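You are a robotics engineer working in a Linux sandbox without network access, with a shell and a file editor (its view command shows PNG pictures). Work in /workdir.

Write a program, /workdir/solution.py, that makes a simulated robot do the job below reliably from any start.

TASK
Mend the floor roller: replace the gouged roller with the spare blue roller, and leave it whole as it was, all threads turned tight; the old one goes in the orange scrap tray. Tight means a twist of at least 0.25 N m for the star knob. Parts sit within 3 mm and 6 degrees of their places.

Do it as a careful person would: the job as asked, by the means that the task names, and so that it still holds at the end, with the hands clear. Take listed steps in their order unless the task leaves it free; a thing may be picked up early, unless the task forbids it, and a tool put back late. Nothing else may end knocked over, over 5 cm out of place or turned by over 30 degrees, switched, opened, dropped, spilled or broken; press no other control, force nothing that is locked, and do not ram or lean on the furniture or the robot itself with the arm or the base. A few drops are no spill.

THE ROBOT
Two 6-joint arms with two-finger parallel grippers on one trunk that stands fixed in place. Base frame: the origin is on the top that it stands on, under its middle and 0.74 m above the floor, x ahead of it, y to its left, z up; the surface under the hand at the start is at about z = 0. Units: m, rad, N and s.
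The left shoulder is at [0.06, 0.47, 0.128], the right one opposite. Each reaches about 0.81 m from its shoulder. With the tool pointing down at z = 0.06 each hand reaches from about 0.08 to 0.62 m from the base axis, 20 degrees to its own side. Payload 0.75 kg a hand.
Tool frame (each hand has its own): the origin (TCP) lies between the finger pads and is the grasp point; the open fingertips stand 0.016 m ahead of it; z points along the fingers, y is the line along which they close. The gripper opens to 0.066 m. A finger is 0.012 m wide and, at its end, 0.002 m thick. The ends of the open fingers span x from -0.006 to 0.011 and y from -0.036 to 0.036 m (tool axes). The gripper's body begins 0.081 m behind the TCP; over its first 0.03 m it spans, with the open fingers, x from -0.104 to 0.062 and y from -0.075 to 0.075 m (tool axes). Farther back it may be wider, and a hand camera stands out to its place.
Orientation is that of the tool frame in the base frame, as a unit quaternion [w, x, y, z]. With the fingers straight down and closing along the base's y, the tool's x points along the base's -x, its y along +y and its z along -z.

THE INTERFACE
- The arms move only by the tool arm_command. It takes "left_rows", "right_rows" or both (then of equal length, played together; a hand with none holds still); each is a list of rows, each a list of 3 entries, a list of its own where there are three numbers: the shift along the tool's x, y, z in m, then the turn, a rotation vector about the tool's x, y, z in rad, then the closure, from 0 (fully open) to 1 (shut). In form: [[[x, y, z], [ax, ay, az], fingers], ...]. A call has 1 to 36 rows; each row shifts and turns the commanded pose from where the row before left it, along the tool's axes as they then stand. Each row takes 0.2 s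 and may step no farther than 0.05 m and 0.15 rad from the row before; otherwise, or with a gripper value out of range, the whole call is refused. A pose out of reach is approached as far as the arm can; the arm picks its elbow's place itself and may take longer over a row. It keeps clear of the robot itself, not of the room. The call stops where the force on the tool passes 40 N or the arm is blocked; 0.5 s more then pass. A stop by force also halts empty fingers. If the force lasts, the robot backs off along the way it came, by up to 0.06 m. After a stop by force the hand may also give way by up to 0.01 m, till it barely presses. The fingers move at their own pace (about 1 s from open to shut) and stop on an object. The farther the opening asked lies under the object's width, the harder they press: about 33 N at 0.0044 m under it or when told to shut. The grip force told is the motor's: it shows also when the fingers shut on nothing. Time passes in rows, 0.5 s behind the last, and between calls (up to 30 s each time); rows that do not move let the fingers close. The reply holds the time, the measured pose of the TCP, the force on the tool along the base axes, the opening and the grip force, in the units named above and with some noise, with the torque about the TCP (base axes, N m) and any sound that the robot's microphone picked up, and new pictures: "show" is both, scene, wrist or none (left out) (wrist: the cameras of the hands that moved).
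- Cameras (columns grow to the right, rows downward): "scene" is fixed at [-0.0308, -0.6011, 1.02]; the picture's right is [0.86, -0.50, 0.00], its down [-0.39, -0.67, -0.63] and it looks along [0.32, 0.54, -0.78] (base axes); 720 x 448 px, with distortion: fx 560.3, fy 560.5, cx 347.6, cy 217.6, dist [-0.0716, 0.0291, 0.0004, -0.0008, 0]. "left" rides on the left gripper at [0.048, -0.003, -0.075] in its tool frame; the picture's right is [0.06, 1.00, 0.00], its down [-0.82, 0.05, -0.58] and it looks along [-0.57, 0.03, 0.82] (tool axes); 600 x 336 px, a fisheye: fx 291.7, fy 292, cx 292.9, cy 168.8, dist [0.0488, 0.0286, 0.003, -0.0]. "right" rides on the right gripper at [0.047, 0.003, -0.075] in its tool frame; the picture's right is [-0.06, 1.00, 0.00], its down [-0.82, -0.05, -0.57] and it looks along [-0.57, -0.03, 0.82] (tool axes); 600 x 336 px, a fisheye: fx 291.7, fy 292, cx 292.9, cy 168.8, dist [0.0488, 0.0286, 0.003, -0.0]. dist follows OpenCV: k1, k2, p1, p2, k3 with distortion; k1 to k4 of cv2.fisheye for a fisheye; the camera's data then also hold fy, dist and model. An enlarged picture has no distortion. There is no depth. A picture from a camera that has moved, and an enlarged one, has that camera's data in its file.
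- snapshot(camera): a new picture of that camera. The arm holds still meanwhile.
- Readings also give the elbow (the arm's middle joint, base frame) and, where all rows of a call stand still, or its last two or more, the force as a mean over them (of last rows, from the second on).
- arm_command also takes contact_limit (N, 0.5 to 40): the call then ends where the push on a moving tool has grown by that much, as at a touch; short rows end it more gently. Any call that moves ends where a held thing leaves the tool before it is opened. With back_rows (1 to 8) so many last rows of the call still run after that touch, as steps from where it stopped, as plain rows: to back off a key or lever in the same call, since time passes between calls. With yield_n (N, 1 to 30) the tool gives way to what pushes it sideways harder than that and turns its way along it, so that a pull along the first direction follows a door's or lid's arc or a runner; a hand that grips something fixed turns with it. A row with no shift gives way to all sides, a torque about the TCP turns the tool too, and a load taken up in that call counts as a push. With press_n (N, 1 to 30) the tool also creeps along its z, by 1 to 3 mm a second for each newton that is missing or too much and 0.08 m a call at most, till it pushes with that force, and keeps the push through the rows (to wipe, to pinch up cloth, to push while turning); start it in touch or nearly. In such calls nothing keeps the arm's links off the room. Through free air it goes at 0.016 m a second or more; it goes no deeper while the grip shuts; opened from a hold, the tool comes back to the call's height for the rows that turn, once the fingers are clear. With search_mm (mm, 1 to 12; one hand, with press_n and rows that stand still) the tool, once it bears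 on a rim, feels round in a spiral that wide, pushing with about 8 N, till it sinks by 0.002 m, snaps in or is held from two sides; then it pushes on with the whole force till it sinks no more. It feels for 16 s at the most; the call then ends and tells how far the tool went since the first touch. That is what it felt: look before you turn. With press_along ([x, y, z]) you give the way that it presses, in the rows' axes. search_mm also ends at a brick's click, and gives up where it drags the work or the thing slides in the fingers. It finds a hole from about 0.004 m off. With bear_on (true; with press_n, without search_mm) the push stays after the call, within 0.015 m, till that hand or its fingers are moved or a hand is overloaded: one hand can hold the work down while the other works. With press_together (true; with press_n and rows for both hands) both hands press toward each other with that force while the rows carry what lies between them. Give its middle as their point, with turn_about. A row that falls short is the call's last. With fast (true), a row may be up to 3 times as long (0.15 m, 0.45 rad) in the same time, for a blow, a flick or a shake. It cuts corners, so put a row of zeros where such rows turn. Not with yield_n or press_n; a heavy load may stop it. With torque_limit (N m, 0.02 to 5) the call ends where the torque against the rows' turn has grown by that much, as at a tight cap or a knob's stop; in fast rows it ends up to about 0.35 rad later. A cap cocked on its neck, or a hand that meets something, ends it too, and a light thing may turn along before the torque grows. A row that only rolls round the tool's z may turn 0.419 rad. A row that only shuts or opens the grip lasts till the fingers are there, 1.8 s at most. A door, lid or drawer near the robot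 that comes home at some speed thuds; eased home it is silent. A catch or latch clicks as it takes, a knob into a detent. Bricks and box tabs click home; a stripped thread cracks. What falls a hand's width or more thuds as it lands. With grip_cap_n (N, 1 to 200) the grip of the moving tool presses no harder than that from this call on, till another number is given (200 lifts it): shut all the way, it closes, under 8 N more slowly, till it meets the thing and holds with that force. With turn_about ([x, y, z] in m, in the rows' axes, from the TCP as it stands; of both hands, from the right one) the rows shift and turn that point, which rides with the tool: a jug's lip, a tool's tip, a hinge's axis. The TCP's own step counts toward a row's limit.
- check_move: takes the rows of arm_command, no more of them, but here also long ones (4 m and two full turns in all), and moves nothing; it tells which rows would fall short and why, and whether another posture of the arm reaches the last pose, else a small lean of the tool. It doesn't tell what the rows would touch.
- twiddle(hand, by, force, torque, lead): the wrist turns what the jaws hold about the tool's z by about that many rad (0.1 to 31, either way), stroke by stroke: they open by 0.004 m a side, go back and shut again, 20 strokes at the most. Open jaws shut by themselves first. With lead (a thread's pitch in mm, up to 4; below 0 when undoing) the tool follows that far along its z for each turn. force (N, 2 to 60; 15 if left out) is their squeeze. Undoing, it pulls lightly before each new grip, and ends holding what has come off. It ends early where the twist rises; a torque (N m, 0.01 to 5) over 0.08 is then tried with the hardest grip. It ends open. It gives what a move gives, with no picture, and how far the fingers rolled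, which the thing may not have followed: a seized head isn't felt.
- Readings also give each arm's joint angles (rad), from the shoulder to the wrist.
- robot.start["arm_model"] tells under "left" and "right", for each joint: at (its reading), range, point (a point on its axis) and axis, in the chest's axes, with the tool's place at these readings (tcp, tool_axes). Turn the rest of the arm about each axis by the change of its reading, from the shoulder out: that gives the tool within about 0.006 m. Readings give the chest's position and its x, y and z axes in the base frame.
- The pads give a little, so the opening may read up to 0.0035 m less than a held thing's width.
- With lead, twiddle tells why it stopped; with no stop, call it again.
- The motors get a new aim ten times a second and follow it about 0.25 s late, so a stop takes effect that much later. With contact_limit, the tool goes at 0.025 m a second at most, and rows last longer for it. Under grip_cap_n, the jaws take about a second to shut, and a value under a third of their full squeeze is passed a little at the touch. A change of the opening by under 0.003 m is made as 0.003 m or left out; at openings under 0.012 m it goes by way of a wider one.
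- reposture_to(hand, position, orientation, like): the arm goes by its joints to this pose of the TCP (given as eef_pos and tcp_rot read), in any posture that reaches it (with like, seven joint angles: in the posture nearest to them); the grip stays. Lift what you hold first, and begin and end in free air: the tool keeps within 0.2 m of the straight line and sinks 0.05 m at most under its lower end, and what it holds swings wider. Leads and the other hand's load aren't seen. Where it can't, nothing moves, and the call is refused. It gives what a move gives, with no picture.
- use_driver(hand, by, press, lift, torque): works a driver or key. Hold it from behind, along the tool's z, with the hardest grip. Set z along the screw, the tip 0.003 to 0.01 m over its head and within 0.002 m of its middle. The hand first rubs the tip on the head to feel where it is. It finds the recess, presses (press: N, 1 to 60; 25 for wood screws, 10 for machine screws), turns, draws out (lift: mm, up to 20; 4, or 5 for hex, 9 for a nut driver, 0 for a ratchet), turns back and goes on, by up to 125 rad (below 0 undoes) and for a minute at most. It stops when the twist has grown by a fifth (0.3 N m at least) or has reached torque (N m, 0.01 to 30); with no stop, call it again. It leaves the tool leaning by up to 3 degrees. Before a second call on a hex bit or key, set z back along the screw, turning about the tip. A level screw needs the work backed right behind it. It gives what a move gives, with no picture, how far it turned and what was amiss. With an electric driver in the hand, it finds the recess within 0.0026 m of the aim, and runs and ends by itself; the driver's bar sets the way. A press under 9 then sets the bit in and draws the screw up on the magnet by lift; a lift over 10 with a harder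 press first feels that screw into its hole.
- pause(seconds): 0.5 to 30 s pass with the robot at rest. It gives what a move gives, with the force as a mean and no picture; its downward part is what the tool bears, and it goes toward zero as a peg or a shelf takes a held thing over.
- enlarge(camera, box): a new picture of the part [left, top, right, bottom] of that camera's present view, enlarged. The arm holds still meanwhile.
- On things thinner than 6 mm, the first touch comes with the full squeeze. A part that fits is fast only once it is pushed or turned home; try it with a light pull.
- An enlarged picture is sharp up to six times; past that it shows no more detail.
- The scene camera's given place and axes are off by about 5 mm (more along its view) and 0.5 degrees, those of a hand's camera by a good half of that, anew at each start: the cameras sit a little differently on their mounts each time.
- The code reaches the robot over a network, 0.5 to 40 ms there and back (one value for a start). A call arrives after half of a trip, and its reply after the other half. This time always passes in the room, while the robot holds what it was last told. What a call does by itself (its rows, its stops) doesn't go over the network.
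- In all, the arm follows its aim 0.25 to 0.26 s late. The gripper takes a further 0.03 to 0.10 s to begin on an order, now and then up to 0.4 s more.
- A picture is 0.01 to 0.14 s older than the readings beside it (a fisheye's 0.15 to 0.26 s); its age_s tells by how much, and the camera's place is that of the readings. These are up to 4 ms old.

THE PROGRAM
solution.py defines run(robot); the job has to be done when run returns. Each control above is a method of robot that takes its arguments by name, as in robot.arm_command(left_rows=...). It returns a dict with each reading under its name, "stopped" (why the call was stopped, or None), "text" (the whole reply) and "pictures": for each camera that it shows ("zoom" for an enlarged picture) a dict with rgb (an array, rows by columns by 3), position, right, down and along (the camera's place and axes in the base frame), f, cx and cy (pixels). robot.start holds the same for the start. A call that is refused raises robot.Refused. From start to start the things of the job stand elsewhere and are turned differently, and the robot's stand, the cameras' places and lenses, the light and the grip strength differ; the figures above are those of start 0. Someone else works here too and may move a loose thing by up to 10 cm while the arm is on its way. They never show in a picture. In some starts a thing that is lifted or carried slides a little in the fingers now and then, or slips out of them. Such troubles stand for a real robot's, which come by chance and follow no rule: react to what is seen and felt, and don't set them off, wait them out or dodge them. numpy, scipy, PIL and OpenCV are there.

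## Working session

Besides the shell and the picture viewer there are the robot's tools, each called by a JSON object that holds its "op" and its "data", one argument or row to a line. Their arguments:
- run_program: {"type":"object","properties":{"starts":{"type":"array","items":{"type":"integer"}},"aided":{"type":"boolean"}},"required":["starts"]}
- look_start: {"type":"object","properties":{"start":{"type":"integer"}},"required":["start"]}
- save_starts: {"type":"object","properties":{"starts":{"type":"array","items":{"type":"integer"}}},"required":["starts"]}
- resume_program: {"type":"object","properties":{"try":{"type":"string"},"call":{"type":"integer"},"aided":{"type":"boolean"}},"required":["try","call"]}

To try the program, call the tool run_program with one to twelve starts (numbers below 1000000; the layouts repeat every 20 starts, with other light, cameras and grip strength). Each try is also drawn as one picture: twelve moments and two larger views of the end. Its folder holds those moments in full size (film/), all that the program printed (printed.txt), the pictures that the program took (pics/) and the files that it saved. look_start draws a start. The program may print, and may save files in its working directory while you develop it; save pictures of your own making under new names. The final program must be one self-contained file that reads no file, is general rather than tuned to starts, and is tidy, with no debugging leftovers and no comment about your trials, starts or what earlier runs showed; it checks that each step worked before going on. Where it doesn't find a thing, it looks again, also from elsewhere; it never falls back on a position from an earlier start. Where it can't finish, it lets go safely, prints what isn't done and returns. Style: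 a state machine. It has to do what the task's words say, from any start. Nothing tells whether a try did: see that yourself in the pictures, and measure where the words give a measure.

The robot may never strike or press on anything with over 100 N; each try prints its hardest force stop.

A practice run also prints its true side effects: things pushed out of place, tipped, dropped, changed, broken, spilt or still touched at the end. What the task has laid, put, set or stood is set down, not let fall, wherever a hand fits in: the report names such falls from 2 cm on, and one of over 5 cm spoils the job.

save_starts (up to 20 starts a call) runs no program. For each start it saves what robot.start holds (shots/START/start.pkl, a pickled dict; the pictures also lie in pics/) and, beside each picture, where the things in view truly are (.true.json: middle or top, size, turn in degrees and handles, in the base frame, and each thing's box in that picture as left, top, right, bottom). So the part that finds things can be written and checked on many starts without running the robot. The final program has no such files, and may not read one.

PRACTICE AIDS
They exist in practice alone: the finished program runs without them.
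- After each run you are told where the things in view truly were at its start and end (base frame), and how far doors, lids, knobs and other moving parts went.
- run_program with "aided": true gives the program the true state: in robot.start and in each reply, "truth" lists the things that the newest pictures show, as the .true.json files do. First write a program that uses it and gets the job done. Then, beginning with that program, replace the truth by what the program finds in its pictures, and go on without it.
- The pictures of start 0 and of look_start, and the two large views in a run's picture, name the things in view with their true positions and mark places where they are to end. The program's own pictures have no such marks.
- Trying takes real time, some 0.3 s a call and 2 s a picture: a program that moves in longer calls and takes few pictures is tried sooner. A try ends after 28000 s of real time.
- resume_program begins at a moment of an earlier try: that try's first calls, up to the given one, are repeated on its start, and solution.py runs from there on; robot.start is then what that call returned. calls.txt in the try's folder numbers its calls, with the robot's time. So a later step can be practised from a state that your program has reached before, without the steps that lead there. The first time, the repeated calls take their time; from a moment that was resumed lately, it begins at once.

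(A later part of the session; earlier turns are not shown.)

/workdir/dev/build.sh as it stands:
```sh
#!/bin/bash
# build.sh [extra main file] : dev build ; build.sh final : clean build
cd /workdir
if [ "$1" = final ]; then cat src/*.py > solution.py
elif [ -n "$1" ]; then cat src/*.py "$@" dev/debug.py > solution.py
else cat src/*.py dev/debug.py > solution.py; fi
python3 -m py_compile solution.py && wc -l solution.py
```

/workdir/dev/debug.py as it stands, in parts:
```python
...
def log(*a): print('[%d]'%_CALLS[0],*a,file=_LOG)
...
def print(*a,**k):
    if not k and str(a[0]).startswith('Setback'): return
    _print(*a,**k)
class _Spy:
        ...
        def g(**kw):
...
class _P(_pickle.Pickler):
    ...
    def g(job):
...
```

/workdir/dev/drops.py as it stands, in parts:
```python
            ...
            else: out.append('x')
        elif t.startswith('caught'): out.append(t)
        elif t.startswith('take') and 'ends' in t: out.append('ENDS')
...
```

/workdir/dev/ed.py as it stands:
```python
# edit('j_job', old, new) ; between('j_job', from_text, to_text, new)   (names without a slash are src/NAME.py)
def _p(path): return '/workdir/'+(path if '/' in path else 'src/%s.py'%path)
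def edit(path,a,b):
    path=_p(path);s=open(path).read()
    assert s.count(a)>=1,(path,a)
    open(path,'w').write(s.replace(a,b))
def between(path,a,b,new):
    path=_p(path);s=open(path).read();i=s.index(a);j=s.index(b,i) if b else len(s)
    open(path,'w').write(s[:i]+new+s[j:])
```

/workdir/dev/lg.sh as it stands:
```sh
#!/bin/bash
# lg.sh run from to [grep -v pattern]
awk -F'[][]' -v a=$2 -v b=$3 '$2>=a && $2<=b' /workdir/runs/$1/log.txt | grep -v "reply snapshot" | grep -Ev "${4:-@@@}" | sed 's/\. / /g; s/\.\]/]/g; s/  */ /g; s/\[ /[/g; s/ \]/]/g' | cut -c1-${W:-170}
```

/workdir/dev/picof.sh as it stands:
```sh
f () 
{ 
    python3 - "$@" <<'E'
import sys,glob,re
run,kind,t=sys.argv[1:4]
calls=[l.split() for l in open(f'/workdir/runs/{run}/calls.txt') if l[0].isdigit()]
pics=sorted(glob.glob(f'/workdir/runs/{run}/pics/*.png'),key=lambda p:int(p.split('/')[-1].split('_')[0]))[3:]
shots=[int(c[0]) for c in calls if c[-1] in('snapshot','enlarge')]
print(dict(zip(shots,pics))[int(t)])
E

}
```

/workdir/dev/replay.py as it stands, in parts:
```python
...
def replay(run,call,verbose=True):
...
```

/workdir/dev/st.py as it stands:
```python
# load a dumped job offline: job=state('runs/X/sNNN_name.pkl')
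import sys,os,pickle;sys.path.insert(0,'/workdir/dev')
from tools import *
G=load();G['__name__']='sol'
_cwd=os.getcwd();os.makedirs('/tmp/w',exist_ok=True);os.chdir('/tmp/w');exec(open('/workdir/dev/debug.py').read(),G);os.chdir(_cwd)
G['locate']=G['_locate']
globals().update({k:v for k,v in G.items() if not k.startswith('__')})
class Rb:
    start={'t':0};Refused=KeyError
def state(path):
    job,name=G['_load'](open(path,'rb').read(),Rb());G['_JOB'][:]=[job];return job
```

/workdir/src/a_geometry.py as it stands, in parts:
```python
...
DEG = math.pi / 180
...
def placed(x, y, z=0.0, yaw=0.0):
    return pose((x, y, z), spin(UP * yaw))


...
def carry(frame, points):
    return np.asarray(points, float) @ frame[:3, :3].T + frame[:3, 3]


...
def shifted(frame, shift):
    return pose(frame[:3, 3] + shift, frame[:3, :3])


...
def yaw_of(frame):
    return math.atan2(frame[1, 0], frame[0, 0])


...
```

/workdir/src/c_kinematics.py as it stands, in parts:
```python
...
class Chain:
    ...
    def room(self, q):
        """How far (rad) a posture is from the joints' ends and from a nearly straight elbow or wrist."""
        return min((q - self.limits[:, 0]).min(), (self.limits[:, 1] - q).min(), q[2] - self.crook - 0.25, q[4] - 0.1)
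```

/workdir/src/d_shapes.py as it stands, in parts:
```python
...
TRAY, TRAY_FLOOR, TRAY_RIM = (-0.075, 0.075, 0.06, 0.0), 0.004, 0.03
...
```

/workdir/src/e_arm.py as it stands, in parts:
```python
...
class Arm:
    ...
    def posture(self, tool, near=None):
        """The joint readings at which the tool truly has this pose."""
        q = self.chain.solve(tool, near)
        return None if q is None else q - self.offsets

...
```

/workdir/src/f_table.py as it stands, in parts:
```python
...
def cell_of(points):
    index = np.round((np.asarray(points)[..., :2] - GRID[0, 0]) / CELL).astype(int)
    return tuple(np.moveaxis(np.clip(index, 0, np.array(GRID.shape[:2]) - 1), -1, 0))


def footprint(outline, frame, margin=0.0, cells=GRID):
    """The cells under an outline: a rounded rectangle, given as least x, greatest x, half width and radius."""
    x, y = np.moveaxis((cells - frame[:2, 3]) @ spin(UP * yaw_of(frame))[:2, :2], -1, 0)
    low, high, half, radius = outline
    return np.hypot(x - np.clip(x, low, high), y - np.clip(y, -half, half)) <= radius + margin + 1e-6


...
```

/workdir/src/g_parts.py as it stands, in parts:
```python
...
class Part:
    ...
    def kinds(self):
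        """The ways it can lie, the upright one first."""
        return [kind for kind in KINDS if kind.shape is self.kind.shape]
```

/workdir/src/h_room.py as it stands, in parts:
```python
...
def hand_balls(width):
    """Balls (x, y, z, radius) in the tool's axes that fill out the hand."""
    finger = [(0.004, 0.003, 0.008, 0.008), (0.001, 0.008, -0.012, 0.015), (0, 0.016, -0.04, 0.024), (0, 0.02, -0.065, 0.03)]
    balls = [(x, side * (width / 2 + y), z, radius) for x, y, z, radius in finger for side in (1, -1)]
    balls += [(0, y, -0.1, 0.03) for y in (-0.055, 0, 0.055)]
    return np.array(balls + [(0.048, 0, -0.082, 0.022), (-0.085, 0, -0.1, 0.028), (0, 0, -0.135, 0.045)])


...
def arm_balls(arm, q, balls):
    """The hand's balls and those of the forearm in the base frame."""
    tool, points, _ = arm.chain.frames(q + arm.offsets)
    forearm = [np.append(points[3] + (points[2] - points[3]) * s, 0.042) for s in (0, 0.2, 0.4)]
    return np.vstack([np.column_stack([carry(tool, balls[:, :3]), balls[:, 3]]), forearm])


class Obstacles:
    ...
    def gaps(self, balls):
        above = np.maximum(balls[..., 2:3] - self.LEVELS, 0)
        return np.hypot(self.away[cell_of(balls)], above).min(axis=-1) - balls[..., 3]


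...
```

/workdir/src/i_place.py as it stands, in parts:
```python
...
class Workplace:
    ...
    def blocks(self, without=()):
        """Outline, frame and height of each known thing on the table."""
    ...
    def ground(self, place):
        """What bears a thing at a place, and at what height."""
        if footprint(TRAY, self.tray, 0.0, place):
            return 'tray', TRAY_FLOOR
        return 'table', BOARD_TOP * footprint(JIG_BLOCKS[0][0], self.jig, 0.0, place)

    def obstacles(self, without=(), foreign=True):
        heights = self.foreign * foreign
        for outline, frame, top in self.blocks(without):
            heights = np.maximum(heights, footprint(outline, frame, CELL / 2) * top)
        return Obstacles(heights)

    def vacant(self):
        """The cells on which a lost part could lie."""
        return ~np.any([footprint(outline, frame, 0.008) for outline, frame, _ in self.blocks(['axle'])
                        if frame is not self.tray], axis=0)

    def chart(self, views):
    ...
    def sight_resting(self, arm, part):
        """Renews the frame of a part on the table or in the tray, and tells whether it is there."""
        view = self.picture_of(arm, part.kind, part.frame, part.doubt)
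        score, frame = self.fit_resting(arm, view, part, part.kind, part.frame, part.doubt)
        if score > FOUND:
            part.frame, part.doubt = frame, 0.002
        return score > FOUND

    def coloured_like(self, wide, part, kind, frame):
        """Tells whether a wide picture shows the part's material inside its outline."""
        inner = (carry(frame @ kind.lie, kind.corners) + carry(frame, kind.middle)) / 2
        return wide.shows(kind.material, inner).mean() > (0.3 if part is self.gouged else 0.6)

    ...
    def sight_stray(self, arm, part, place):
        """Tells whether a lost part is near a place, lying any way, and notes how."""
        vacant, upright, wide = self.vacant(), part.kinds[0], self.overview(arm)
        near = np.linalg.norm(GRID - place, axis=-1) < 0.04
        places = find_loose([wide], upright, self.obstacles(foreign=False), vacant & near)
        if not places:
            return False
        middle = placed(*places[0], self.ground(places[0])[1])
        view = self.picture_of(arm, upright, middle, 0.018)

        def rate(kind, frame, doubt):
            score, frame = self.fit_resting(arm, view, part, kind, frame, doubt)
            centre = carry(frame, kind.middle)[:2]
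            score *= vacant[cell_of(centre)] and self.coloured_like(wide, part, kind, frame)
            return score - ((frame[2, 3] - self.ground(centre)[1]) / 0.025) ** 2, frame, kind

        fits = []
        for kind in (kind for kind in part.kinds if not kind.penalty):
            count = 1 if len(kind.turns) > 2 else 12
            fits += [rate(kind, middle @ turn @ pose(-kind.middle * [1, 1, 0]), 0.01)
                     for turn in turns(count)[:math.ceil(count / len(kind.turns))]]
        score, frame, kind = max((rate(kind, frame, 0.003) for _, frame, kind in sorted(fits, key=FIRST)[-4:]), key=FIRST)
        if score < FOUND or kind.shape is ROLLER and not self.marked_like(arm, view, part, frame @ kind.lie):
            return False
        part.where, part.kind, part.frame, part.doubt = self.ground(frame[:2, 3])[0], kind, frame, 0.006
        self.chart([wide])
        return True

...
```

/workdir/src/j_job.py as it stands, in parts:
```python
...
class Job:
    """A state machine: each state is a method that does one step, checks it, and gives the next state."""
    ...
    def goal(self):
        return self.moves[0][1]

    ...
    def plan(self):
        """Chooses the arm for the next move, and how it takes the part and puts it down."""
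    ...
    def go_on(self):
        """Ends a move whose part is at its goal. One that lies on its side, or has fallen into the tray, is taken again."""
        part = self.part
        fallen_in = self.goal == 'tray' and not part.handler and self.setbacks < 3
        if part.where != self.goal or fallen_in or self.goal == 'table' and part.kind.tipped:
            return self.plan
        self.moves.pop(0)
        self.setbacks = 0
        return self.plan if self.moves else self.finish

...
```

```bash
cd /workdir; dev/lg.sh 023_start15 376 384 "colour|sync|chi2" | cut -c1-200; echo; dev/lg.sh 023_start11 198 203 "colour|sync|chi2|TRUTH" | cut -c1-260; echo;  dev/lg.sh 023_start0 214 226 "colour|sync|chi2|TRUTH|fit " | cut -c1-200
```

```text
[376] fit 122 PLATE score 0.85 n 274 moved [0.1 0 -0.1] [-0.1 1 0.1]
[376] seated side plate 0.85 [0.1 0 210.9] tilt [1 0.1] yaw 0
[376] == plan star knob -> axle left t 653 cpu 48
[376] take [0.1742 0.0931 0.0003] -70 put [0 0 0.219] -50 left tipped 0.0 
[376] == find star knob -> axle left t 653 cpu 49
[378] travel l 26 t 661 [172 93 68] miss [-1.7 -0.1 0] [-0.2 0.2 -0.3] lead [-1 -1 -5 -13 0 12] F [0 -0 4] Mz 0.06 t6 0.08 w 50.0 g 0
[379] fit 123 KNOB score 0.68 n 200 moved [-0.8 0.6 -0.6] [0.1 0.9 11.7]
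[379] fit 124 KNOB score 0.58 n 199 moved [-0.1 0.7 -1.3] [0.1 0.2 -26]
[379] fit 125 KNOB score 0.67 n 200 moved [-0.5 0.8 -0.6] [0.2 0.9 -8.3]
[379] == grasp star knob -> axle left t 661 cpu 50
[380] grasp l 4 t 663 [175 95 31] miss [0.1 0.6 0.4] [0.2 -0.1 -0.1] lead [-4 -1 -2 -2 -8 3] F [-0 -1 5] Mz 0.08 t6 0.09 w 50.0 g 0
[381] grasp l 3 t 664 [174 94 22] miss [-0.1 0.3 -0.2] [0.2 -0 -0.1] lead [-4 -3 -1 -1 -7 7] F [0 -1 4] Mz 0.05 t6 0.08 w 50.0 g 0
[382] grasp l 1 t 666 [175 94 22] lead [-3 -4 -3 4 1 -8] F [1 -0 6] Mz 0.06 t6 0.06 w 38.6 g 31
[382] hold [-0.4 0 0.6] [0.1 0.1 -0.4]
[382] == lift star knob -> axle left t 666 cpu 50
[383] lift l 4 t 667 [176 94 51] miss [0.6 0.4 -0.5] [0.1 -0.1 0.2] held [-133.6 46 29.2] lead [-2 -23 -15 7 2 -10] F [-0 -1 -7] Mz -0.06 t6 -0.08 w 39.7 g 0
[383] !! Setback('the star knob has not come up')
[383] == recover star knob -> axle left t 667 cpu 50
[384] TRUTH {'name': 'star knob', 'centre': [0.168, 0.094, 0.014], 'size': [0.04, 0.04, 0.028], 'yaw': -86.0, 'tilt': 0, 'foot_top_z': [0.0, 0.028]}
[384] recover l 5 t 669 [176 95 91] miss [0.4 0.4 -0.2] [-0 -0.1 -0.1] lead [-1 -21 -18 3 5 -2] F [-0 -1 -5] Mz -0.03 t6 -0.05 w 50.5 g 0
[384] == search_axle star knob -> axle left t 669 cpu 50

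[198] grasp l 3 t 388 [325 99 48] miss [-0.9 -0.6 0.5] [-0.2 -0.1 -0.4] lead [2 -3 -1 3 -3 3] F [2 -1 4] Mz 0.07 t6 -0.10 w 66.0 g 0
[199] grasp l 1 t 390 [325 100 47] lead [3 -4 -2 -1 0 3] F [2 -1 3] Mz -0.12 t6 -0.09 w 48.8 g 33
[199] hold [0.4 0 0.4] [0.1 0.1 0.1]
[199] == lift spare roller -> axle left t 390 cpu 36
[200] reply arm_command 392.2 stopped in row 4 (left hand): the held thing left the tool; the commanded pose is now the measured one ['stopped in row 4 (left hand): the h
[200] lift l 4 t 392 [325 99 79] miss [0.3 -0.7 1.8] [-0.3 -0.2 0.3] held [78.2 89.7 31.6] lead [0 0 0 0 0 0] F [-0 0 2] Mz 0.06 t6 -0.09 w 0.0 g 17
[200] !! Setback('the left arm was stopped: stopped in row 4 (left hand): the held thing left the tool; the commanded pose is now the measured one')
[200] == recover spare roller -> axle left t 392 cpu 36
[201] reply arm_command 392.6 stopped in row 1 (left hand): the held thing left the tool; the commanded pose is now the measured one ['stopped in row 1 (left hand): the h
[201] recover l 5 t 393 [325 99 79] miss [-0 -0.1 -40] [-0 0 -0] lead [0 0 0 0 0 0] F [-1 0 1] Mz 0.03 t6 -0.12 w 0.0 g 17
[201] !! Setback('the left arm was stopped: stopped in row 1 (left hand): the held thing left the tool; the commanded pose is now the measured one')
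[201] == recover spare roller -> axle left t 393 cpu 36
[202] recover l 5 t 394 [327 98 127] miss [1.9 -1.3 7.6] [-1.1 -0.2 0.6] lead [1 -13 -11 -14 4 4] F [-0 0 -6] Mz 0.26 t6 0.07 w 65.6 g 0
[202] == search_axle spare roller -> axle left t 394 cpu 36

[217] travel r 37 t 403 [149 -21 181] miss [0.1 -0.6 0.5] [0 -0.1 0.2] lead [-1 -2 -2 11 -4 -3] F [1 1 4] Mz 0.24 t6 -0.01 w 66.0 g 0
[219] caught: side 117 clean 1.00
[219] stray at [0.065 0.05] True [0.0524 0.0537 0.0018] 0 tipped 0.0
[219] == plan spare roller -> axle right t 403 cpu 27
[221] travel r 15 t 410 [299 -469 359] miss [-1.3 1 -0.7] [0.2 0.1 -0.1] lead [-3 -9 -23 -5 5 -8] F [2 -0 -5] Mz 0.06 t6 0.04 w 66.0 g 0
[221] take [0.0524 0.0537 0.0018] -150 put [0 0 0.086] 20 left tipped 0.0 
[221] == find spare roller -> axle left t 410 cpu 28
[223] travel l 18 t 416 [60 59 119] miss [0.8 0.9 -0.9] [0 -0.1 0] lead [3 -3 -3 8 -1 7] F [2 -1 3] Mz -0.29 t6 -0.08 w 66.0 g 0
[224] == grasp spare roller -> axle left t 416 cpu 28
[225] reply arm_command 417.9 stopped in row 6 (left hand): the force on the tool passed its limit at 40 N (the readings are from after the stop); the commanded pose is n
[225] grasp l 6 t 418 [60 56 66] miss [1.8 1.2 8.3] [-0.1 -0.1 -0.2] lead [0 0 0 0 0 0] F [-2 2 -1] Mz 0.27 t6 0.06 w 66.0 g 0
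[225] !! Setback('the left arm was stopped: stopped in row 6 (left hand): the force on the tool passed its limit at 40 N (the readings are from after the stop); the comma
[225] == recover spare roller -> axle left t 418 cpu 28
[226] reply arm_command 419.4 None ['stops so far: 1, the hardest at 40 N']
[226] recover l 5 t 419 [60 54 111] miss [0.2 -2 4.9] [-1.2 -0.2 0] lead [0 -17 -12 -6 7 15] F [-1 -1 -6] Mz 0.27 t6 0.05 w 66.0 g 0
[226] == search spare roller -> axle left t 419 cpu 28
```

```bash
cd /workdir; cat > /tmp/e3.py <<'E'
from ed import *
edit('j_job','''        """Ends a move whose part is at its goal. One that lies on its side, or has fallen into the tray, is taken again."""
        part = self.part
        fallen_in = self.goal == 'tray' and not part.handler and self.setbacks < 3
        if part.where != self.goal or fallen_in or self.goal == 'table' and part.kind.tipped:
''','''        """Ends a move whose part is at its goal; one that has fallen over on the table is stood up first."""
        if self.part.where != self.goal or self.goal == 'table' and self.part.kind.tipped:
''')
edit('i_place','''        return ~np.any([footprint(outline, frame, 0.008) for outline, frame, _ in self.blocks(['axle'])
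                        if frame is not self.tray], axis=0)
''','''        return ~np.any([footprint(outline, frame, 0.008) for outline, frame, _ in self.blocks(['axle', *self.parts])
                        if frame is not self.tray], axis=0)

    def neighbours(self, place, margin):
        """The loose parts that are thought to be at a place or within a margin of it."""
        return [part for part in self.parts
                if part.where in ('table', 'tray') and footprint(part.kind.outline, part.frame, margin, place)]
''')
edit('i_place','''            score *= vacant[cell_of(centre)] and self.coloured_like(wide, part, kind, frame)
''','''            score *= vacant[cell_of(centre)] and self.coloured_like(wide, part, kind, frame)
            score -= sum(1 if (other.kind.shape, other.kind.tipped) == (kind.shape, kind.tipped) else 0.25
                         for other in self.neighbours(centre, 0.008))
''')
edit('i_place','''        part.where, part.kind, part.frame, part.doubt = self.ground(frame[:2, 3])[0], kind, frame, 0.006
''','''        for pushed in self.neighbours(carry(frame, kind.middle)[:2], min(kind.outline[2:], key=operator.not_) - 0.004):
            pushed.doubt = 0.02
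            if not self.sight_resting(arm, pushed) or np.linalg.norm(pushed.frame[:2, 3] - frame[:2, 3]) < 0.02:
                pushed.where = 'unknown'
        part.where, part.kind, part.frame, part.doubt = self.ground(frame[:2, 3])[0], kind, frame, 0.006
''')
E
sed -n 1,30p src/a_geometry.py
```

```text
import contextlib
import dataclasses
import functools
import itertools
import math
import operator

import cv2
import numpy as np
from scipy.optimize import least_squares
from scipy.spatial import ConvexHull
from scipy.spatial.transform import Rotation

MM = 0.001
DEG = math.pi / 180
UP = np.array([0.0, 0.0, 1.0])
FIRST, SCORE = operator.itemgetter(0), operator.attrgetter('score')


# ---------------------------------------------------------------- poses (4 x 4 matrices)

def pose(position=(0, 0, 0), rotation=None):
    out = np.eye(4)
    out[:3, 3] = position
    if rotation is not None:
        out[:3, :3] = rotation
    return out


def spin(vector):
```

```bash
cd /workdir; python3 - <<'E'
s=open('/tmp/e3.py').read()
a=s.index("'''        for pushed in");b=s.index("        part.where, part.kind, part.frame, part.doubt = self.ground",a)
s=s[:a]+"""'''        centre = carry(frame, kind.middle)[:2]
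        for pushed in self.neighbours(centre, 0.015):
            pushed.doubt = 0.02
            if not self.sight_resting(arm, pushed) or pushed in self.neighbours(centre, 0.015):
                pushed.where = 'unknown'
"""+s[b:]
open('/tmp/e3.py','w').write(s)
E
dev/py /tmp/e3.py; dev/py dev/replay.py 023_start10 303 321 | grep -v "  t"; dev/py dev/replay.py 023_start13 269 273 296 | grep -v "  t"; dev/py dev/replay.py 023_start0 217| grep -v "  t"
```

```text
023_start10 303 outer roller [0.04  0.135] was False now True [ 79. 138.   1.] 90
023_start10 321 outer roller [0.09  0.135] was False now True [ 78. 139.  -1.] 90
[('star knob', 'table', array([ 46., 175.,  -3.])), ('side plate', 'table', array([190., 178.,   2.])), ('outer roller', 'table', array([ 78., 139.,  -1.])), ('gouged roller', 'tray', array([ 309., -171.,    4.]))] [ 0.3088 -0.17  ]
023_start13 269 spare roller [ 0.27  -0.175] was False now True [ 276. -191.    8.] 90
023_start13 273 spare roller [0.24 0.06] was False now False
023_start13 296 spare roller [ 0.255 -0.195] was False now True [ 275. -192.    8.] 90
[('star knob', 'table', array([121., 101.,  -2.])), ('side plate', 'table', array([361., 153.,   2.])), ('outer roller', 'table', array([184., 206.,   2.])), ('spacer', 'table', array([309., 259.,   4.])), ('gouged roller', 'tray', array([ 323., -211.,   10.])), ('spare roller', 'tray', array([ 275., -192.,    8.]))] [ 0.3025 -0.1875]
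023_start0 217 spare roller [0.065 0.05 ] was True now True [52. 54.  2.] 0.0
[('star knob', 'table', array([356., 189.,  -0.])), ('side plate', 'table', array([210., 191.,   0.])), ('outer roller', 'table', array([181.,  54.,   2.])), ('spacer', 'table', array([101., 143.,   2.])), ('gouged roller', 'tray', array([ 326., -157.,    6.])), ('spare roller', 'table', array([52., 54.,  2.]))] [ 0.3275 -0.1575]
```

```bash
cd /workdir; cat > /tmp/b.py <<'E'
from replay import *
import time
for r,c in (('023_start10',321),('023_start13',296)):
    job,_=replay(r,c,False);job.use=lambda arm:setattr(job,'arm',arm);t=time.time()
    try: job.plan();print(job.arm.name,job.part.kind.width,job.relay,job.target[:3,3],yaw_of(job.target)/DEG,[(p.name,g) for p,g in job.moves[:2]])
    except Setback as e:
        print(e);p=job.part
        for arm in job.site.arms:
            for kind in p.kinds[1:]:
                for grip in kind.grasps:
                    for tn in kind.turns:
                        tool=p.frame@tn@grip;q=arm.posture(tool)
                        if q is not None and arm.chain.room(q)>0.05: g=job.site.obstacles([p,p.where]).gaps(arm_balls(arm,q,hand_balls(kind.opening)));print('  ',arm.name,kind.width,round(arm.chain.room(q),2),g.min().round(3),g.argmin())
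    print(time.time()-t)
E
dev/py /tmp/b.py
```

```text
023_start10 321 outer roller [0.09  0.135] was False now True [ 78. 139.  -1.] 90
left 0.058 False [ 0.145 -0.055  0.   ] 29.999999999999996 [('outer roller', 'table'), ('outer roller', 'axle')]
1.5798685550689697
023_start13 296 spare roller [ 0.255 -0.195] was False now True [ 275. -192.    8.] 90
right 0.058 False [ 0.135 -0.08   0.   ] 119.99999999999999 [('spare roller', 'table'), ('spare roller', 'axle')]
1.693713665008545
```

```bash
cd /workdir; cat > dev/moved.py <<'E'
_STOP=lambda job,name: name=='start_thread'
_MOVED=[];_plan0=Job.plan
def _shift(site,frame,radius,without):
    away=site.obstacles(without).away[...,0]
    for _ in range(200):
        d=_RNG.uniform(0.006,0.03) if _RNG.random()<0.3 else _RNG.uniform(0.03,0.1);a=_RNG.uniform(0,6.28)
        new=shifted(frame@placed(0,0,0,_RNG.normal()*0.3),(d*math.cos(a),d*math.sin(a),0))
        if away[cell_of(new[:2,3])]>radius+0.015 and new[0,3]>0.05: return new
    return frame
def plan(job):
    site,part=job.site,job.part;key=(part.name,job.goal)
    if key not in _MOVED and not job.given_up:
        _MOVED.append(key)
        if job.goal=='tray':
            old,site.tray=site.tray,None;site.tray=_shift(site,old,0.085,[])
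            site.bare|=footprint(TRAY,old,0.02);site.bare&=~footprint(TRAY,site.tray,0.01)
            log('MOVED tray true',(old[:2,3]*1e3).round(0),'thought',(site.tray[:2,3]*1e3).round(0))
        elif job.goal=='axle' and part.where=='table':
            old=part.frame;part.frame=_shift(site,old,part.kind.radius+0.01,[part])
            log('MOVED',part.name,'true',(old[:2,3]*1e3).round(0),'thought',(part.frame[:2,3]*1e3).round(0))
    return _plan0(job)
Job.plan=plan
E
sed -i "s/        elif t.startswith('caught'): out.append(t)/        elif t.startswith('MOVED'): out.append('\\\\n  [%s] %s:'%(n,' '.join(t[6:].split())))\n        elif t.startswith('caught') and 'side' not in t: out.append(t)/" dev/drops.py; tail -5 dev/drops.py; dev/build.sh dev/moved.py
```

```text
            else: out.append('x')
        elif t.startswith('MOVED'): out.append('\n  [%s] %s:'%(n,' '.join(t[6:].split())))
        elif t.startswith('caught') and 'side' not in t: out.append(t)
        elif t.startswith('take') and 'ends' in t: out.append('ENDS')
    print(d.split('/')[-1],' '.join(out),'| end',state)
2218 solution.py
```

{"op": "run_program", "data": {
  "starts": [0,3,5,9,12,14,17,18],
  "aided": true
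}}

```text
start 0: the program ran to its end; ended at 609 s after 339 calls; force stops 0; side effects: jr knob is still touched; picture: runs/024_start0/film.png
truly, at the start (base frame, m): blue roller middle [0.3, 0.05, 0.049], turned -90.0 degrees; nylon spacer middle [0.3, 0.05, 0.082], turned -90.0 degrees; spare blue roller middle [0.198, -0.027, 0.029], turned 62.0 degrees; nylon spacer middle [0.3, 0.05, 0.148], turned -90.0 degrees; blue roller middle [0.3, 0.05, 0.181], turned -90.0 degrees; side plate bar middle [0.321, 0.05, 0.215], turned -90.0 degrees; star knob middle [0.3, 0.05, 0.233], turned -90.0 degrees; gouged roller middle [0.3, 0.05, 0.115], turned -90.0 degrees; scrap top [0.331, -0.153, 0.004], turned 88.0 degrees; roller leaflet middle [0.502, 0.407, 0.133], turned -74.0 degrees; orange scrap tray middle [0.331, -0.153, 0.015], turned 88.0 degrees
truly, at the end (base frame, m): blue roller middle [0.3, 0.05, 0.049], turned -90.0 degrees; nylon spacer middle [0.3, 0.05, 0.082], turned -90.0 degrees; spare blue roller middle [0.3, 0.05, 0.115], turned -57.0 degrees; nylon spacer middle [0.3, 0.051, 0.148], turned -81.0 degrees; blue roller middle [0.3, 0.05, 0.181], turned -91.0 degrees; side plate bar middle [0.321, 0.05, 0.215], turned -90.0 degrees; star knob middle [0.299, 0.05, 0.248], turned -80.0 degrees; gouged roller middle [0.361, -0.152, 0.033], turned -114.0 degrees; scrap top [0.331, -0.153, 0.004], turned 88.0 degrees; hand roller frame middle [0.449, 0.05, 0.121], turned -90.0 degrees; orange scrap tray middle [0.331, -0.153, 0.015], turned 88.0 degrees; roller leaflet middle [0.502, 0.407, 0.133], turned -74.0 degrees
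dev stop at start_thread
real 677 s, calls 339

start 3: the program ran to its end; ended at 709 s after 393 calls; force stops 0; side effects: jr knob is still touched; picture: runs/024_start3/film.png
truly, at the start (base frame, m): blue roller middle [0.2, 0.0, 0.049], turned -90.0 degrees; nylon spacer middle [0.2, 0.0, 0.082], turned -90.0 degrees; spare blue roller middle [0.194, -0.098, 0.029], turned -94.0 degrees; nylon spacer middle [0.2, 0.0, 0.148], turned -90.0 degrees; blue roller middle [0.2, 0.0, 0.181], turned -90.0 degrees; side plate bar middle [0.221, 0.0, 0.215], turned -90.0 degrees; star knob middle [0.2, 0.0, 0.233], turned -90.0 degrees; gouged roller middle [0.2, 0.0, 0.115], turned -90.0 degrees; scrap top [0.3, -0.27, 0.004], turned -90.0 degrees; hand roller frame middle [0.35, 0.0, 0.121], turned -90.0 degrees; roller leaflet middle [0.421, 0.312, 0.133], turned -108.0 degrees; orange scrap tray middle [0.3, -0.27, 0.015], turned -90.0 degrees
truly, at the end (base frame, m): blue roller middle [0.2, 0.0, 0.049], turned -92.0 degrees; nylon spacer middle [0.2, -0.001, 0.082], turned -91.0 degrees; spare blue roller middle [0.2, 0.0, 0.115], turned -78.0 degrees; nylon spacer middle [0.2, 0.0, 0.148], turned -101.0 degrees; blue roller middle [0.2, 0.0, 0.181], turned -91.0 degrees; side plate bar middle [0.22, 0.0, 0.215], turned -90.0 degrees; star knob middle [0.199, 0.001, 0.249], turned -90.0 degrees; gouged roller middle [0.27, -0.265, 0.033], turned 52.0 degrees; scrap top [0.274, -0.267, 0.004], turned -95.0 degrees; hand roller frame middle [0.349, 0.0, 0.121], turned -90.0 degrees; orange scrap tray middle [0.274, -0.267, 0.015], turned -95.0 degrees; roller leaflet middle [0.421, 0.312, 0.133], turned -108.0 degrees
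dev stop at start_thread
real 779 s, calls 393

start 5: the program ran to its end; ended at 591 s after 331 calls; force stops 0; side effects: jr knob is still touched; picture: runs/024_start5/film.png
truly, at the start (base frame, m): blue roller middle [0.3, 0.05, 0.049], turned -90.0 degrees; nylon spacer middle [0.3, 0.05, 0.082], turned -90.0 degrees; spare blue roller middle [0.114, -0.067, 0.029], turned -178.0 degrees; nylon spacer middle [0.3, 0.05, 0.148], turned -90.0 degrees; blue roller middle [0.3, 0.05, 0.181], turned -90.0 degrees; side plate bar middle [0.321, 0.05, 0.215], turned -90.0 degrees; star knob middle [0.3, 0.05, 0.233], turned -90.0 degrees; gouged roller middle [0.3, 0.05, 0.115], turned -90.0 degrees; scrap top [0.4, -0.22, 0.004], turned -90.0 degrees; roller leaflet middle [0.569, 0.4, 0.133], turned -78.0 degrees; orange scrap tray middle [0.4, -0.22, 0.015], turned -90.0 degrees
truly, at the end (base frame, m): blue roller middle [0.3, 0.05, 0.049], turned -90.0 degrees; nylon spacer middle [0.3, 0.049, 0.082], turned -90.0 degrees; spare blue roller middle [0.3, 0.05, 0.115], turned 149.0 degrees; nylon spacer middle [0.3, 0.049, 0.148], turned -92.0 degrees; blue roller middle [0.3, 0.05, 0.181], turned -91.0 degrees; side plate bar middle [0.321, 0.05, 0.215], turned -90.0 degrees; star knob middle [0.299, 0.05, 0.25], turned -90.0 degrees; gouged roller middle [0.406, -0.215, 0.033], turned -101.0 degrees; scrap top [0.4, -0.22, 0.004], turned -90.0 degrees; hand roller frame middle [0.449, 0.05, 0.121], turned -90.0 degrees; orange scrap tray middle [0.4, -0.22, 0.015], turned -90.0 degrees
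dev stop at start_thread
real 672 s, calls 331

start 9: the program ran to its end; ended at 850 s after 507 calls; force stops 7, the hardest at 53 N; side effects: none; picture: runs/024_start9/film.png
truly, at the start (base frame, m): blue roller middle [0.25, 0.1, 0.049], turned -90.0 degrees; nylon spacer middle [0.25, 0.1, 0.082], turned -90.0 degrees; spare blue roller middle [0.175, -0.038, 0.029], turned -107.0 degrees; nylon spacer middle [0.25, 0.1, 0.148], turned -90.0 degrees; blue roller middle [0.25, 0.1, 0.181], turned -90.0 degrees; side plate bar middle [0.271, 0.1, 0.215], turned -90.0 degrees; star knob middle [0.25, 0.1, 0.233], turned -90.0 degrees; gouged roller middle [0.25, 0.1, 0.115], turned -90.0 degrees; scrap top [0.35, -0.17, 0.004], turned -90.0 degrees; hand roller frame middle [0.4, 0.1, 0.121], turned -90.0 degrees; orange scrap tray middle [0.35, -0.17, 0.015], turned -90.0 degrees
truly, at the end (base frame, m): blue roller middle [0.25, 0.1, 0.049], turned -90.0 degrees; nylon spacer middle [0.25, 0.1, 0.082], turned -90.0 degrees; spare blue roller middle [0.25, 0.099, 0.115], turned -47.0 degrees; nylon spacer middle [0.25, 0.1, 0.148], turned -20.0 degrees; blue roller middle [0.25, 0.099, 0.181], turned -60.0 degrees; side plate bar middle [0.327, 0.353, 0.004], turned 172.0 degrees; star knob middle [0.3, 0.246, 0.014], turned -64.0 degrees; gouged roller middle [0.353, -0.145, 0.033], turned -96.0 degrees; scrap top [0.35, -0.17, 0.004], turned -90.0 degrees; roller leaflet middle [0.476, 0.428, 0.133], turned -91.0 degrees
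Not done: putting the side plate aside; putting the side plate on the axle; putting the star knob on the axle.
real 914 s, calls 507

start 12: the program ran to its end; ended at 817 s after 469 calls; force stops 0; side effects: jr knob is still touched; picture: runs/024_start12/film.png
truly, at the start (base frame, m): blue roller middle [0.25, 0.1, 0.049], turned -90.0 degrees; nylon spacer middle [0.25, 0.1, 0.082], turned -90.0 degrees; spare blue roller middle [0.129, -0.132, 0.029], turned -153.0 degrees; nylon spacer middle [0.25, 0.1, 0.148], turned -90.0 degrees; blue roller middle [0.25, 0.1, 0.181], turned -90.0 degrees; side plate bar middle [0.271, 0.1, 0.215], turned -90.0 degrees; star knob middle [0.25, 0.1, 0.233], turned -90.0 degrees; gouged roller middle [0.25, 0.1, 0.115], turned -90.0 degrees; scrap top [0.323, -0.071, 0.004], turned 81.0 degrees; hand roller frame middle [0.4, 0.1, 0.121], turned -90.0 degrees; orange scrap tray middle [0.323, -0.071, 0.015], turned 81.0 degrees
truly, at the end (base frame, m): blue roller middle [0.25, 0.1, 0.049], turned -90.0 degrees; nylon spacer middle [0.25, 0.1, 0.082], turned -90.0 degrees; spare blue roller middle [0.25, 0.101, 0.115], turned -163.0 degrees; nylon spacer middle [0.249, 0.101, 0.148], turned -91.0 degrees; blue roller middle [0.25, 0.1, 0.181], turned -112.0 degrees; side plate bar middle [0.271, 0.1, 0.215], turned 90.0 degrees; star knob middle [0.248, 0.099, 0.248], turned -79.0 degrees; gouged roller middle [0.321, -0.08, 0.033], turned -118.0 degrees; scrap top [0.323, -0.071, 0.004], turned 81.0 degrees; hand roller frame middle [0.399, 0.1, 0.121], turned -90.0 degrees; orange scrap tray middle [0.323, -0.071, 0.015], turned 81.0 degrees
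dev stop at start_thread
real 856 s, calls 469

start 14: the program ran to its end; ended at 578 s after 269 calls; force stops 1, the hardest at 46 N; side effects: none; picture: runs/024_start14/film.png
truly, at the start (base frame, m): blue roller middle [0.25, 0.1, 0.049], turned -90.0 degrees; spare blue roller middle [0.132, -0.152, 0.029], turned -120.0 degrees; nylon spacer middle [0.25, 0.1, 0.148], turned -90.0 degrees; blue roller middle [0.25, 0.1, 0.181], turned -90.0 degrees; side plate bar middle [0.271, 0.1, 0.215], turned -90.0 degrees; star knob middle [0.25, 0.1, 0.233], turned -90.0 degrees; gouged roller middle [0.25, 0.1, 0.115], turned -90.0 degrees; scrap top [0.35, -0.17, 0.004], turned -90.0 degrees; hand roller frame middle [0.4, 0.1, 0.121], turned -90.0 degrees; orange scrap tray middle [0.35, -0.17, 0.015], turned -90.0 degrees; roller leaflet middle [0.475, 0.401, 0.133], turned -81.0 degrees
truly, at the end (base frame, m): blue roller middle [0.25, 0.1, 0.049], turned -91.0 degrees; spare blue roller middle [0.249, 0.1, 0.115], turned -155.0 degrees; nylon spacer middle [0.031, 0.153, 0.004], turned -102.0 degrees; blue roller middle [0.163, 0.236, 0.029], turned -81.0 degrees; side plate bar middle [0.279, 0.265, 0.004], turned -61.0 degrees; star knob middle [0.113, 0.15, 0.014], turned -104.0 degrees; gouged roller middle [0.258, -0.154, 0.029], turned 66.0 degrees; scrap top [0.35, -0.17, 0.004], turned -90.0 degrees; roller leaflet middle [0.475, 0.401, 0.133], turned -81.0 degrees; hand roller frame middle [0.399, 0.1, 0.121], turned -90.0 degrees
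Not done: putting the spacer aside; putting the spacer on the axle; putting the outer roller on the axle; putting the side plate on the axle; putting the star knob on the axle.
real 592 s, calls 269

start 17: the program ran to its end; ended at 620 s after 341 calls; force stops 0; side effects: jr knob is still touched; picture: runs/024_start17/film.png
truly, at the start (base frame, m): blue roller middle [0.25, 0.1, 0.049], turned -90.0 degrees; spare blue roller middle [0.17, -0.171, 0.029], turned 118.0 degrees; nylon spacer middle [0.25, 0.1, 0.148], turned -90.0 degrees; blue roller middle [0.25, 0.1, 0.181], turned -90.0 degrees; side plate bar middle [0.271, 0.1, 0.215], turned -90.0 degrees; star knob middle [0.25, 0.1, 0.233], turned -90.0 degrees; gouged roller middle [0.25, 0.1, 0.115], turned -90.0 degrees; scrap top [0.297, -0.09, 0.004], turned 81.0 degrees; hand roller frame middle [0.4, 0.1, 0.121], turned -90.0 degrees; orange scrap tray middle [0.297, -0.09, 0.015], turned 81.0 degrees
truly, at the end (base frame, m): blue roller middle [0.25, 0.1, 0.049], turned -91.0 degrees; nylon spacer middle [0.25, 0.1, 0.082], turned -91.0 degrees; spare blue roller middle [0.25, 0.099, 0.115], turned -170.0 degrees; nylon spacer middle [0.25, 0.099, 0.148], turned -80.0 degrees; blue roller middle [0.25, 0.099, 0.181], turned -93.0 degrees; side plate bar middle [0.27, 0.099, 0.215], turned -90.0 degrees; star knob middle [0.25, 0.099, 0.248], turned -83.0 degrees; gouged roller middle [0.295, -0.087, 0.033], turned -142.0 degrees; scrap top [0.297, -0.09, 0.004], turned 81.0 degrees; hand roller frame middle [0.399, 0.1, 0.121], turned -90.0 degrees; orange scrap tray middle [0.297, -0.09, 0.015], turned 81.0 degrees; roller leaflet middle [0.453, 0.438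, 0.133], turned -75.0 degrees
dev stop at start_thread
real 692 s, calls 341

start 18: the program ran to its end; ended at 400 s after 220 calls; force stops 0; side effects: none; picture: runs/024_start18/film.png
truly, at the start (base frame, m): blue roller middle [0.15, 0.0, 0.049], turned -90.0 degrees; spare blue roller middle [0.144, -0.123, 0.029], turned -161.0 degrees; blue roller middle [0.15, 0.0, 0.181], turned -90.0 degrees; side plate bar middle [0.171, 0.0, 0.215], turned -90.0 degrees; star knob middle [0.15, 0.0, 0.233], turned -90.0 degrees; gouged roller middle [0.15, 0.0, 0.115], turned -90.0 degrees; scrap top [0.25, -0.27, 0.004], turned -90.0 degrees; roller leaflet middle [0.385, 0.361, 0.133], turned -73.0 degrees; hand roller frame middle [0.3, 0.0, 0.121], turned -90.0 degrees; orange scrap tray middle [0.25, -0.27, 0.015], turned -90.0 degrees
truly, at the end (base frame, m): blue roller middle [0.15, 0.0, 0.049], turned -90.0 degrees; nylon spacer middle [0.15, 0.0, 0.082], turned -90.0 degrees; spare blue roller middle [0.144, -0.123, 0.029], turned -161.0 degrees; nylon spacer middle [0.296, 0.122, 0.004], turned -102.0 degrees; blue roller middle [0.031, 0.216, 0.029], turned -31.0 degrees; side plate bar middle [0.223, 0.211, 0.004], turned 29.0 degrees; star knob middle [0.105, 0.14, 0.014], turned -72.0 degrees; gouged roller middle [-0.016, -0.2, 0.029], turned -127.0 degrees; scrap top [0.244, -0.271, 0.004], turned -92.0 degrees; roller leaflet middle [0.385, 0.361, 0.133], turned -73.0 degrees; orange scrap tray middle [0.244, -0.271, 0.015], turned -92.0 degrees
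Not done: putting the gouged roller in the scrap tray; putting the spare roller on the axle; putting the spacer on the axle; putting the outer roller on the axle; putting the side plate on the axle; putting the star knob on the axle.
real 485 s, calls 220
```

```bash
cd /workdir; dev/py dev/drops.py '024_*' | sed -E 's/( x)+/ x+/g; s/<[0-9]+ (search|plan): ([^>]{12})[^>]*>/<\1 \2>/g; s/\[ +/[/g; s/\. +/,/g;s/\.\]/]/g' | cut -c1-400
```

```text
024_start0 
  [137] tray true [330,-155] thought [355,-153]: 
  [156] spare roller true [195,-40] thought [159,-21]: 
  [188] spacer true [327,298] thought [266,347]: true[331, 298, 4] t0 x+ found[329, 300, 1] t0.0 
  [235] outer roller true [150,100] thought [129,51]: true[156, 99, 29] t0 found[152, 98, 4] t0.0 
  [274] side plate true [210,192] thought [129,246]: true[225, 209, 4] t0 found[211, 189, 1] t0.0 
  [310] star knob true [356,189] thought [402,266]: <plan no arm can m> <plan no arm can m> true[361, 189, 14] t0 x+ found[358, 188, 1] t0.0 | end start_thread
024_start3 
  [139] tray true [308,-271] thought [386,-293]: true[386, -285, 24] t90 x+ found[391, -279, 0] t90 
  [208] spare roller true [205,-90] thought [224,-117]: 
  [238] spacer true [89,89] thought [79,81]: true[82, 85, 4] t0 x+ found[89, 87, 6] t0.0 
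  [287] outer roller true [215,253] thought [220,259]: 
  [318] side plate true [32,169] thought [91,201]: true[44, 173, 4] t0 found[31, 168, 3] t0.0 
  [359] star knob true [180,142] thought [194,122]: true[175, 138, 14] t0 x+ found[180, 145, 0] t0.0 | end start_thread
024_start5 
  [137] tray true [410,-222] thought [343,-284]: 
  [174] spare roller true [115,-65] thought [156,-70]: 
  [199] spacer true [90,186] thought [62,230]: true[90, 184, 4] t0 found[94, 185, 4] t0.0 
  [238] outer roller true [210,214] thought [181,262]: true[210, 212, 29] t0 found[209, 212, 3] t0.0 
  [274] side plate true [333,204] thought [280,266]: true[349, 212, 4] t0 found[333, 203, 3] t0.0 
  [305] star knob true [165,99] thought [164,131]: true[164, 98, 14] t0 found[167, 98, 1] t0.0 | end start_thread
024_start9 
  [135] tray true [358,-170] thought [349,-150]: 
  [173] spare roller true [175,-45] thought [200,-77]: <182 grasp: left out of reach> <187 grasp: left out of reach> true[175, -38, 29] t0 found[177, -40, 2] t0.0 
  [220] spacer true [316,344] thought [366,376]: true[312, 348, 4] t0 x+ found[314, 345, 2] t0.0 
  [265] outer roller true [195,254] thought [224,314]: true[192, 257, 29] t0 found[195, 254, 2] t0.0 
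  [302] side plate true [76,164] thought [135,134]: true[176, 230, 4] t0 x+ found[159, 217, 2] t0.0 <386 thread_on: side plate does not go over the axle> <420 thread_on: side plate does not go over the axle> <464 thread_on: side plate does not go over the axle> <470 set_down: left 6 : at 48 N> <475 set_down: left 3 : at 46 N> <480 set_down: left 3 : at 40 N> <485 set_down: left 3 : at 40 N> GIVEUP
024_start12 
  [114] SLIP outer roller: true[32, 215, 29] t0 found[30, 220, 2] t0.0 
  [147] tray true [323,-70] thought [293,-67]: 
  [182] spare roller true [130,-125] thought [116,-105]: 
  [222] spacer true [136,72] thought [152,80]: true[139, 66, 4] t0 x+ found[296, 289, 0] t90 <plan no arm can m> <plan no arm can m> x+ found[138, 71, 3] t0.0 
  [306] outer roller true [30,220] thought [66,256]: true[32, 215, 29] t0 found[28, 218, 2] t0.0 
  [327] SLIP outer roller: true[106, 206, 24] t90 found[103, 210, 2] t90 ENDS 
  [405] side plate true [171,254] thought [190,330]: true[195, 248, 4] t0 found[214, 252, -3] t0.0 
  [441] star knob true [111,153] thought [123,198]: true[114, 149, 14] t0 found[110, 154, 1] t0.0 | end start_thread
024_start14 <133 set_down: left 2 : at 46 N> 
  [143] tray true [348,-171] thought [258,-151]: 
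  [163] spare roller true [130,-155] thought [94,-133]: 
  [195] spacer true [30,155] thought [66,220]: true[31, 153, 4] t0 found[-160, -32, -8] t90 <plan no arm can m> <plan no arm can m> found[-158, 189, -2] t90 found[-157, -60, -2] t90 <plan no arm can m> <plan no arm can m> x+ found[-157, -39, -2] t90 <plan no arm can m> <plan no arm can m> x+ found[-157, -44, -4] t90 <plan no arm can m> GIVEUP | end give_up
024_start17 
  [134] tray true [297,-91] thought [298,-79]: 
  [150] spare roller true [175,-170] thought [135,-231]: true[170, -171, 29] t0 found[176, -169, 3] t0.0 
  [189] spacer true [125,84] thought [113,100]: true[124, 81, 4] t0 found[127, 84, 3] t0.0 <206 grasp: fingers have not caught the spacer> true[38, 89, 4] t0 x+ found[40, 88, 2] t0.0 
  [247] outer roller true [282,343] thought [323,366]: true[288, 337, 29] t0 found[283, 343, 1] t0.0 
  [282] side plate true [72,169] thought [64,265]: true[91, 177, 4] t0 found[72, 170, -2] t0.0 
  [316] star knob true [227,242] thought [258,259]: true[229, 238, 14] t0 found[227, 241, 2] t0.0 | end start_thread
024_start18 
  [138] tray true [260,-265] thought [313,-310]: <155 set_down: something is in the way of the gouged roller> <162 set_down: something is in the way of the gouged roller> <169 set_down: something is in the way of the gouged roller> <176 set_down: something is in the way of the gouged roller> <183 set_down: something is in the way of the gouged roller> <190 set_down: something is in the way of the 
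```

```bash
cd /workdir; dev/lg.sh 024_start14 124 142 "colour|sync|chi2|TRUTH" | cut -c1-210 | head -40
```

```text
[124] grasp l 4 t 255 [249 104 171] miss [0.6 0.2 0.3] [0.3 0.1 -0.2] lead [4 -4 2 -6 -10 11] F [-1 0 5] Mz 0.08 t6 0.02 w 46.0 g 0
[125] grasp l 3 t 256 [249 104 162] miss [0.7 -0 -1.4] [0.3 -0 0] lead [3 -7 -1 -3 -5 4] F [1 -1 3] Mz 0.09 t6 0.01 w 46.0 g 0
[126] grasp l 1 t 258 [249 103 162] lead [1 -6 -2 -1 -1 1] F [-0 1 4] Mz -0.03 t6 0.01 w 35.3 g 32
[126] hold [-0.7 -0 1.2] [-0.1 0.1 0]
[126] == lift spacer -> table left t 258 cpu 15
[127] lift l 10 t 260 [248 102 263] miss [-0.6 -0.9 -0.1] [-0.2 0.2 -0.4] held [-0.8 -1.4 244.9] lead [2 -2 -17 -7 5 5] F [-4 9 -6] Mz -0.07 t6 -0.01 w 35.3 g 32
[127] == bring spacer -> table left t 260 cpu 15
[129] travel l 24 t 267 [30 219 62] miss [-0.2 -0.4 -0.9] [0.1 0.1 -0.4] held [-218.3 117.1 44.1] lead [5 -3 -1 -10 2 17] F [-1 0 5] Mz 0.14 t6 0.06 w 35.3 g 31
[130] fit 28 SPACER score 0.77 n 182 moved [0.2 0 -0.1] [0.3 0.1 0]
[130] hold [-0.6 0 1.1] [0.2 0.2 0]
[130] == set_down spacer -> table left t 267 cpu 16
[131] set_down l 3 t 268 [30 221 30] miss [0.3 0.9 0.2] [-0.1 0 -0.2] held [-217.8 118.4 12.3] lead [3 5 -4 -6 -2 9] F [0 -1 5] Mz 0.12 t6 0.03 w 35.3 g 32
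[132] set_down l 4 t 270 [30 220 18] miss [-0.2 -0.1 1.8] [-0 0 -0.1] held [-218.3 117.4 -0.2] lead [2 7 1 -13 -10 15] F [-2 8 20] Mz 0.3 t6 0.07 w 35.3 g 32
[133] reply arm_command 271.1 stopped in row 2 (left hand): the force on the tool passed its limit at 46 N (the readings are from after the stop); the commanded pose is n
[133] set_down l 2 t 271 [30 219 18] miss [-0.2 -0.5 5.9] [-0.5 -0.3 -0.2] held [-218.2 116.9 -0.1] lead [0 0 0 0 0 0] F [1 3 2] Mz -0.11 t6 -0.09 w 35.3 g 32
[133] !! Setback('the left arm was stopped: stopped in row 2 (left hand): the force on the tool passed its limit at 46 N (the readings are from after the stop); the comma
[133] == recover spacer -> table left t 271 cpu 16
[133] == lift spacer -> table left t 271 cpu 16
[134] reply arm_command 272.6 None ['stops so far: 1, the hardest at 46 N']
[134] lift l 4 t 273 [29 217 50] miss [-1.1 -2.4 2.2] [-0.4 0.3 0.1] held [-219.4 114.3 32.1] lead [0 -14 -6 -5 3 -1] F [-1 -1 -8] Mz -0.12 t6 -0.04 w 35.3 g 32
[134] == bring spacer -> table left t 273 cpu 16
[135] reply reposture_to 273.4 None ['stops so far: 1, the hardest at 46 N']
[136] reply arm_command 275.8 None ['stops so far: 1, the hardest at 46 N']
[136] travel l 7 t 276 [30 155 63] miss [0 0.5 -0.6] [-0.1 0 -0.2] held [-218.4 53 44.4] lead [-2 1 -18 -4 9 5] F [3 6 -1] Mz -0.06 t6 0.06 w 35.3 g 32
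[137] fit 29 SPACER score 0.78 n 185 moved [-0.1 0 0] [0.2 0.5 0]
[137] hold [-0.6 0 1.2] [0.5 0.7 0]
[137] == set_down spacer -> table left t 276 cpu 16
[138] reply arm_command 277.2 None ['stops so far: 1, the hardest at 46 N']
[138] set_down l 3 t 277 [30 155 30] miss [-0.4 -0.1 0.4] [-0.1 0.1 -0] held [-218.9 52.4 12.4] lead [2 1 -2 -6 -1 5] F [-1 -0 5] Mz 0.18 t6 0.08 w 35.3 g 32
[139] reply arm_command 278.6 None ['stops so far: 1, the hardest at 46 N']
[139] set_down l 4 t 279 [30 155 18] miss [-0.5 -0 1.9] [-0.1 0 -0.5] held [-219 52.5 -0.1] lead [1 6 -2 -7 -4 14] F [-1 3 13] Mz 0.16 t6 -0.03 w 35.3 g 32
[140] reply arm_command 279.5 None ['stops so far: 1, the hardest at 46 N']
[140] set_down l 2 t 280 [30 155 18] miss [-0.6 -0 5.7] [-0.1 -0.1 -0.6] held [-219 52.4 -0.2] lead [-4 17 1 -12 -16 24] F [-0 12 25] Mz 0.03 t6 -0.10 w 35.3 g 32
[140] == release spacer -> table left t 280 cpu 16
[141] reply arm_command 280.7 None ['stops so far: 1, the hardest at 46 N']
[141] release l 2 t 281 [29 154 18] miss [-0.9 -1 0.1] [-0.1 0 -0.2] lead [-3 -2 1 -5 -0 7] F [0 2 3] Mz -0.17 t6 -0.07 w 46.2 g 0
[142] reply arm_command 282.4 None ['stops so far: 1, the hardest at 46 N']
[142] release l 4 t 282 [29 153 63] miss [0.8 -0.6 0.1] [-0.2 -0.2 0.4] lead [-1 -24 -13 3 4 -10] F [0 -1 -8] Mz -0.17 t6 -0.05 w 46.4 g 0
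[142] == check spacer -> table left t 282 cpu 16
```

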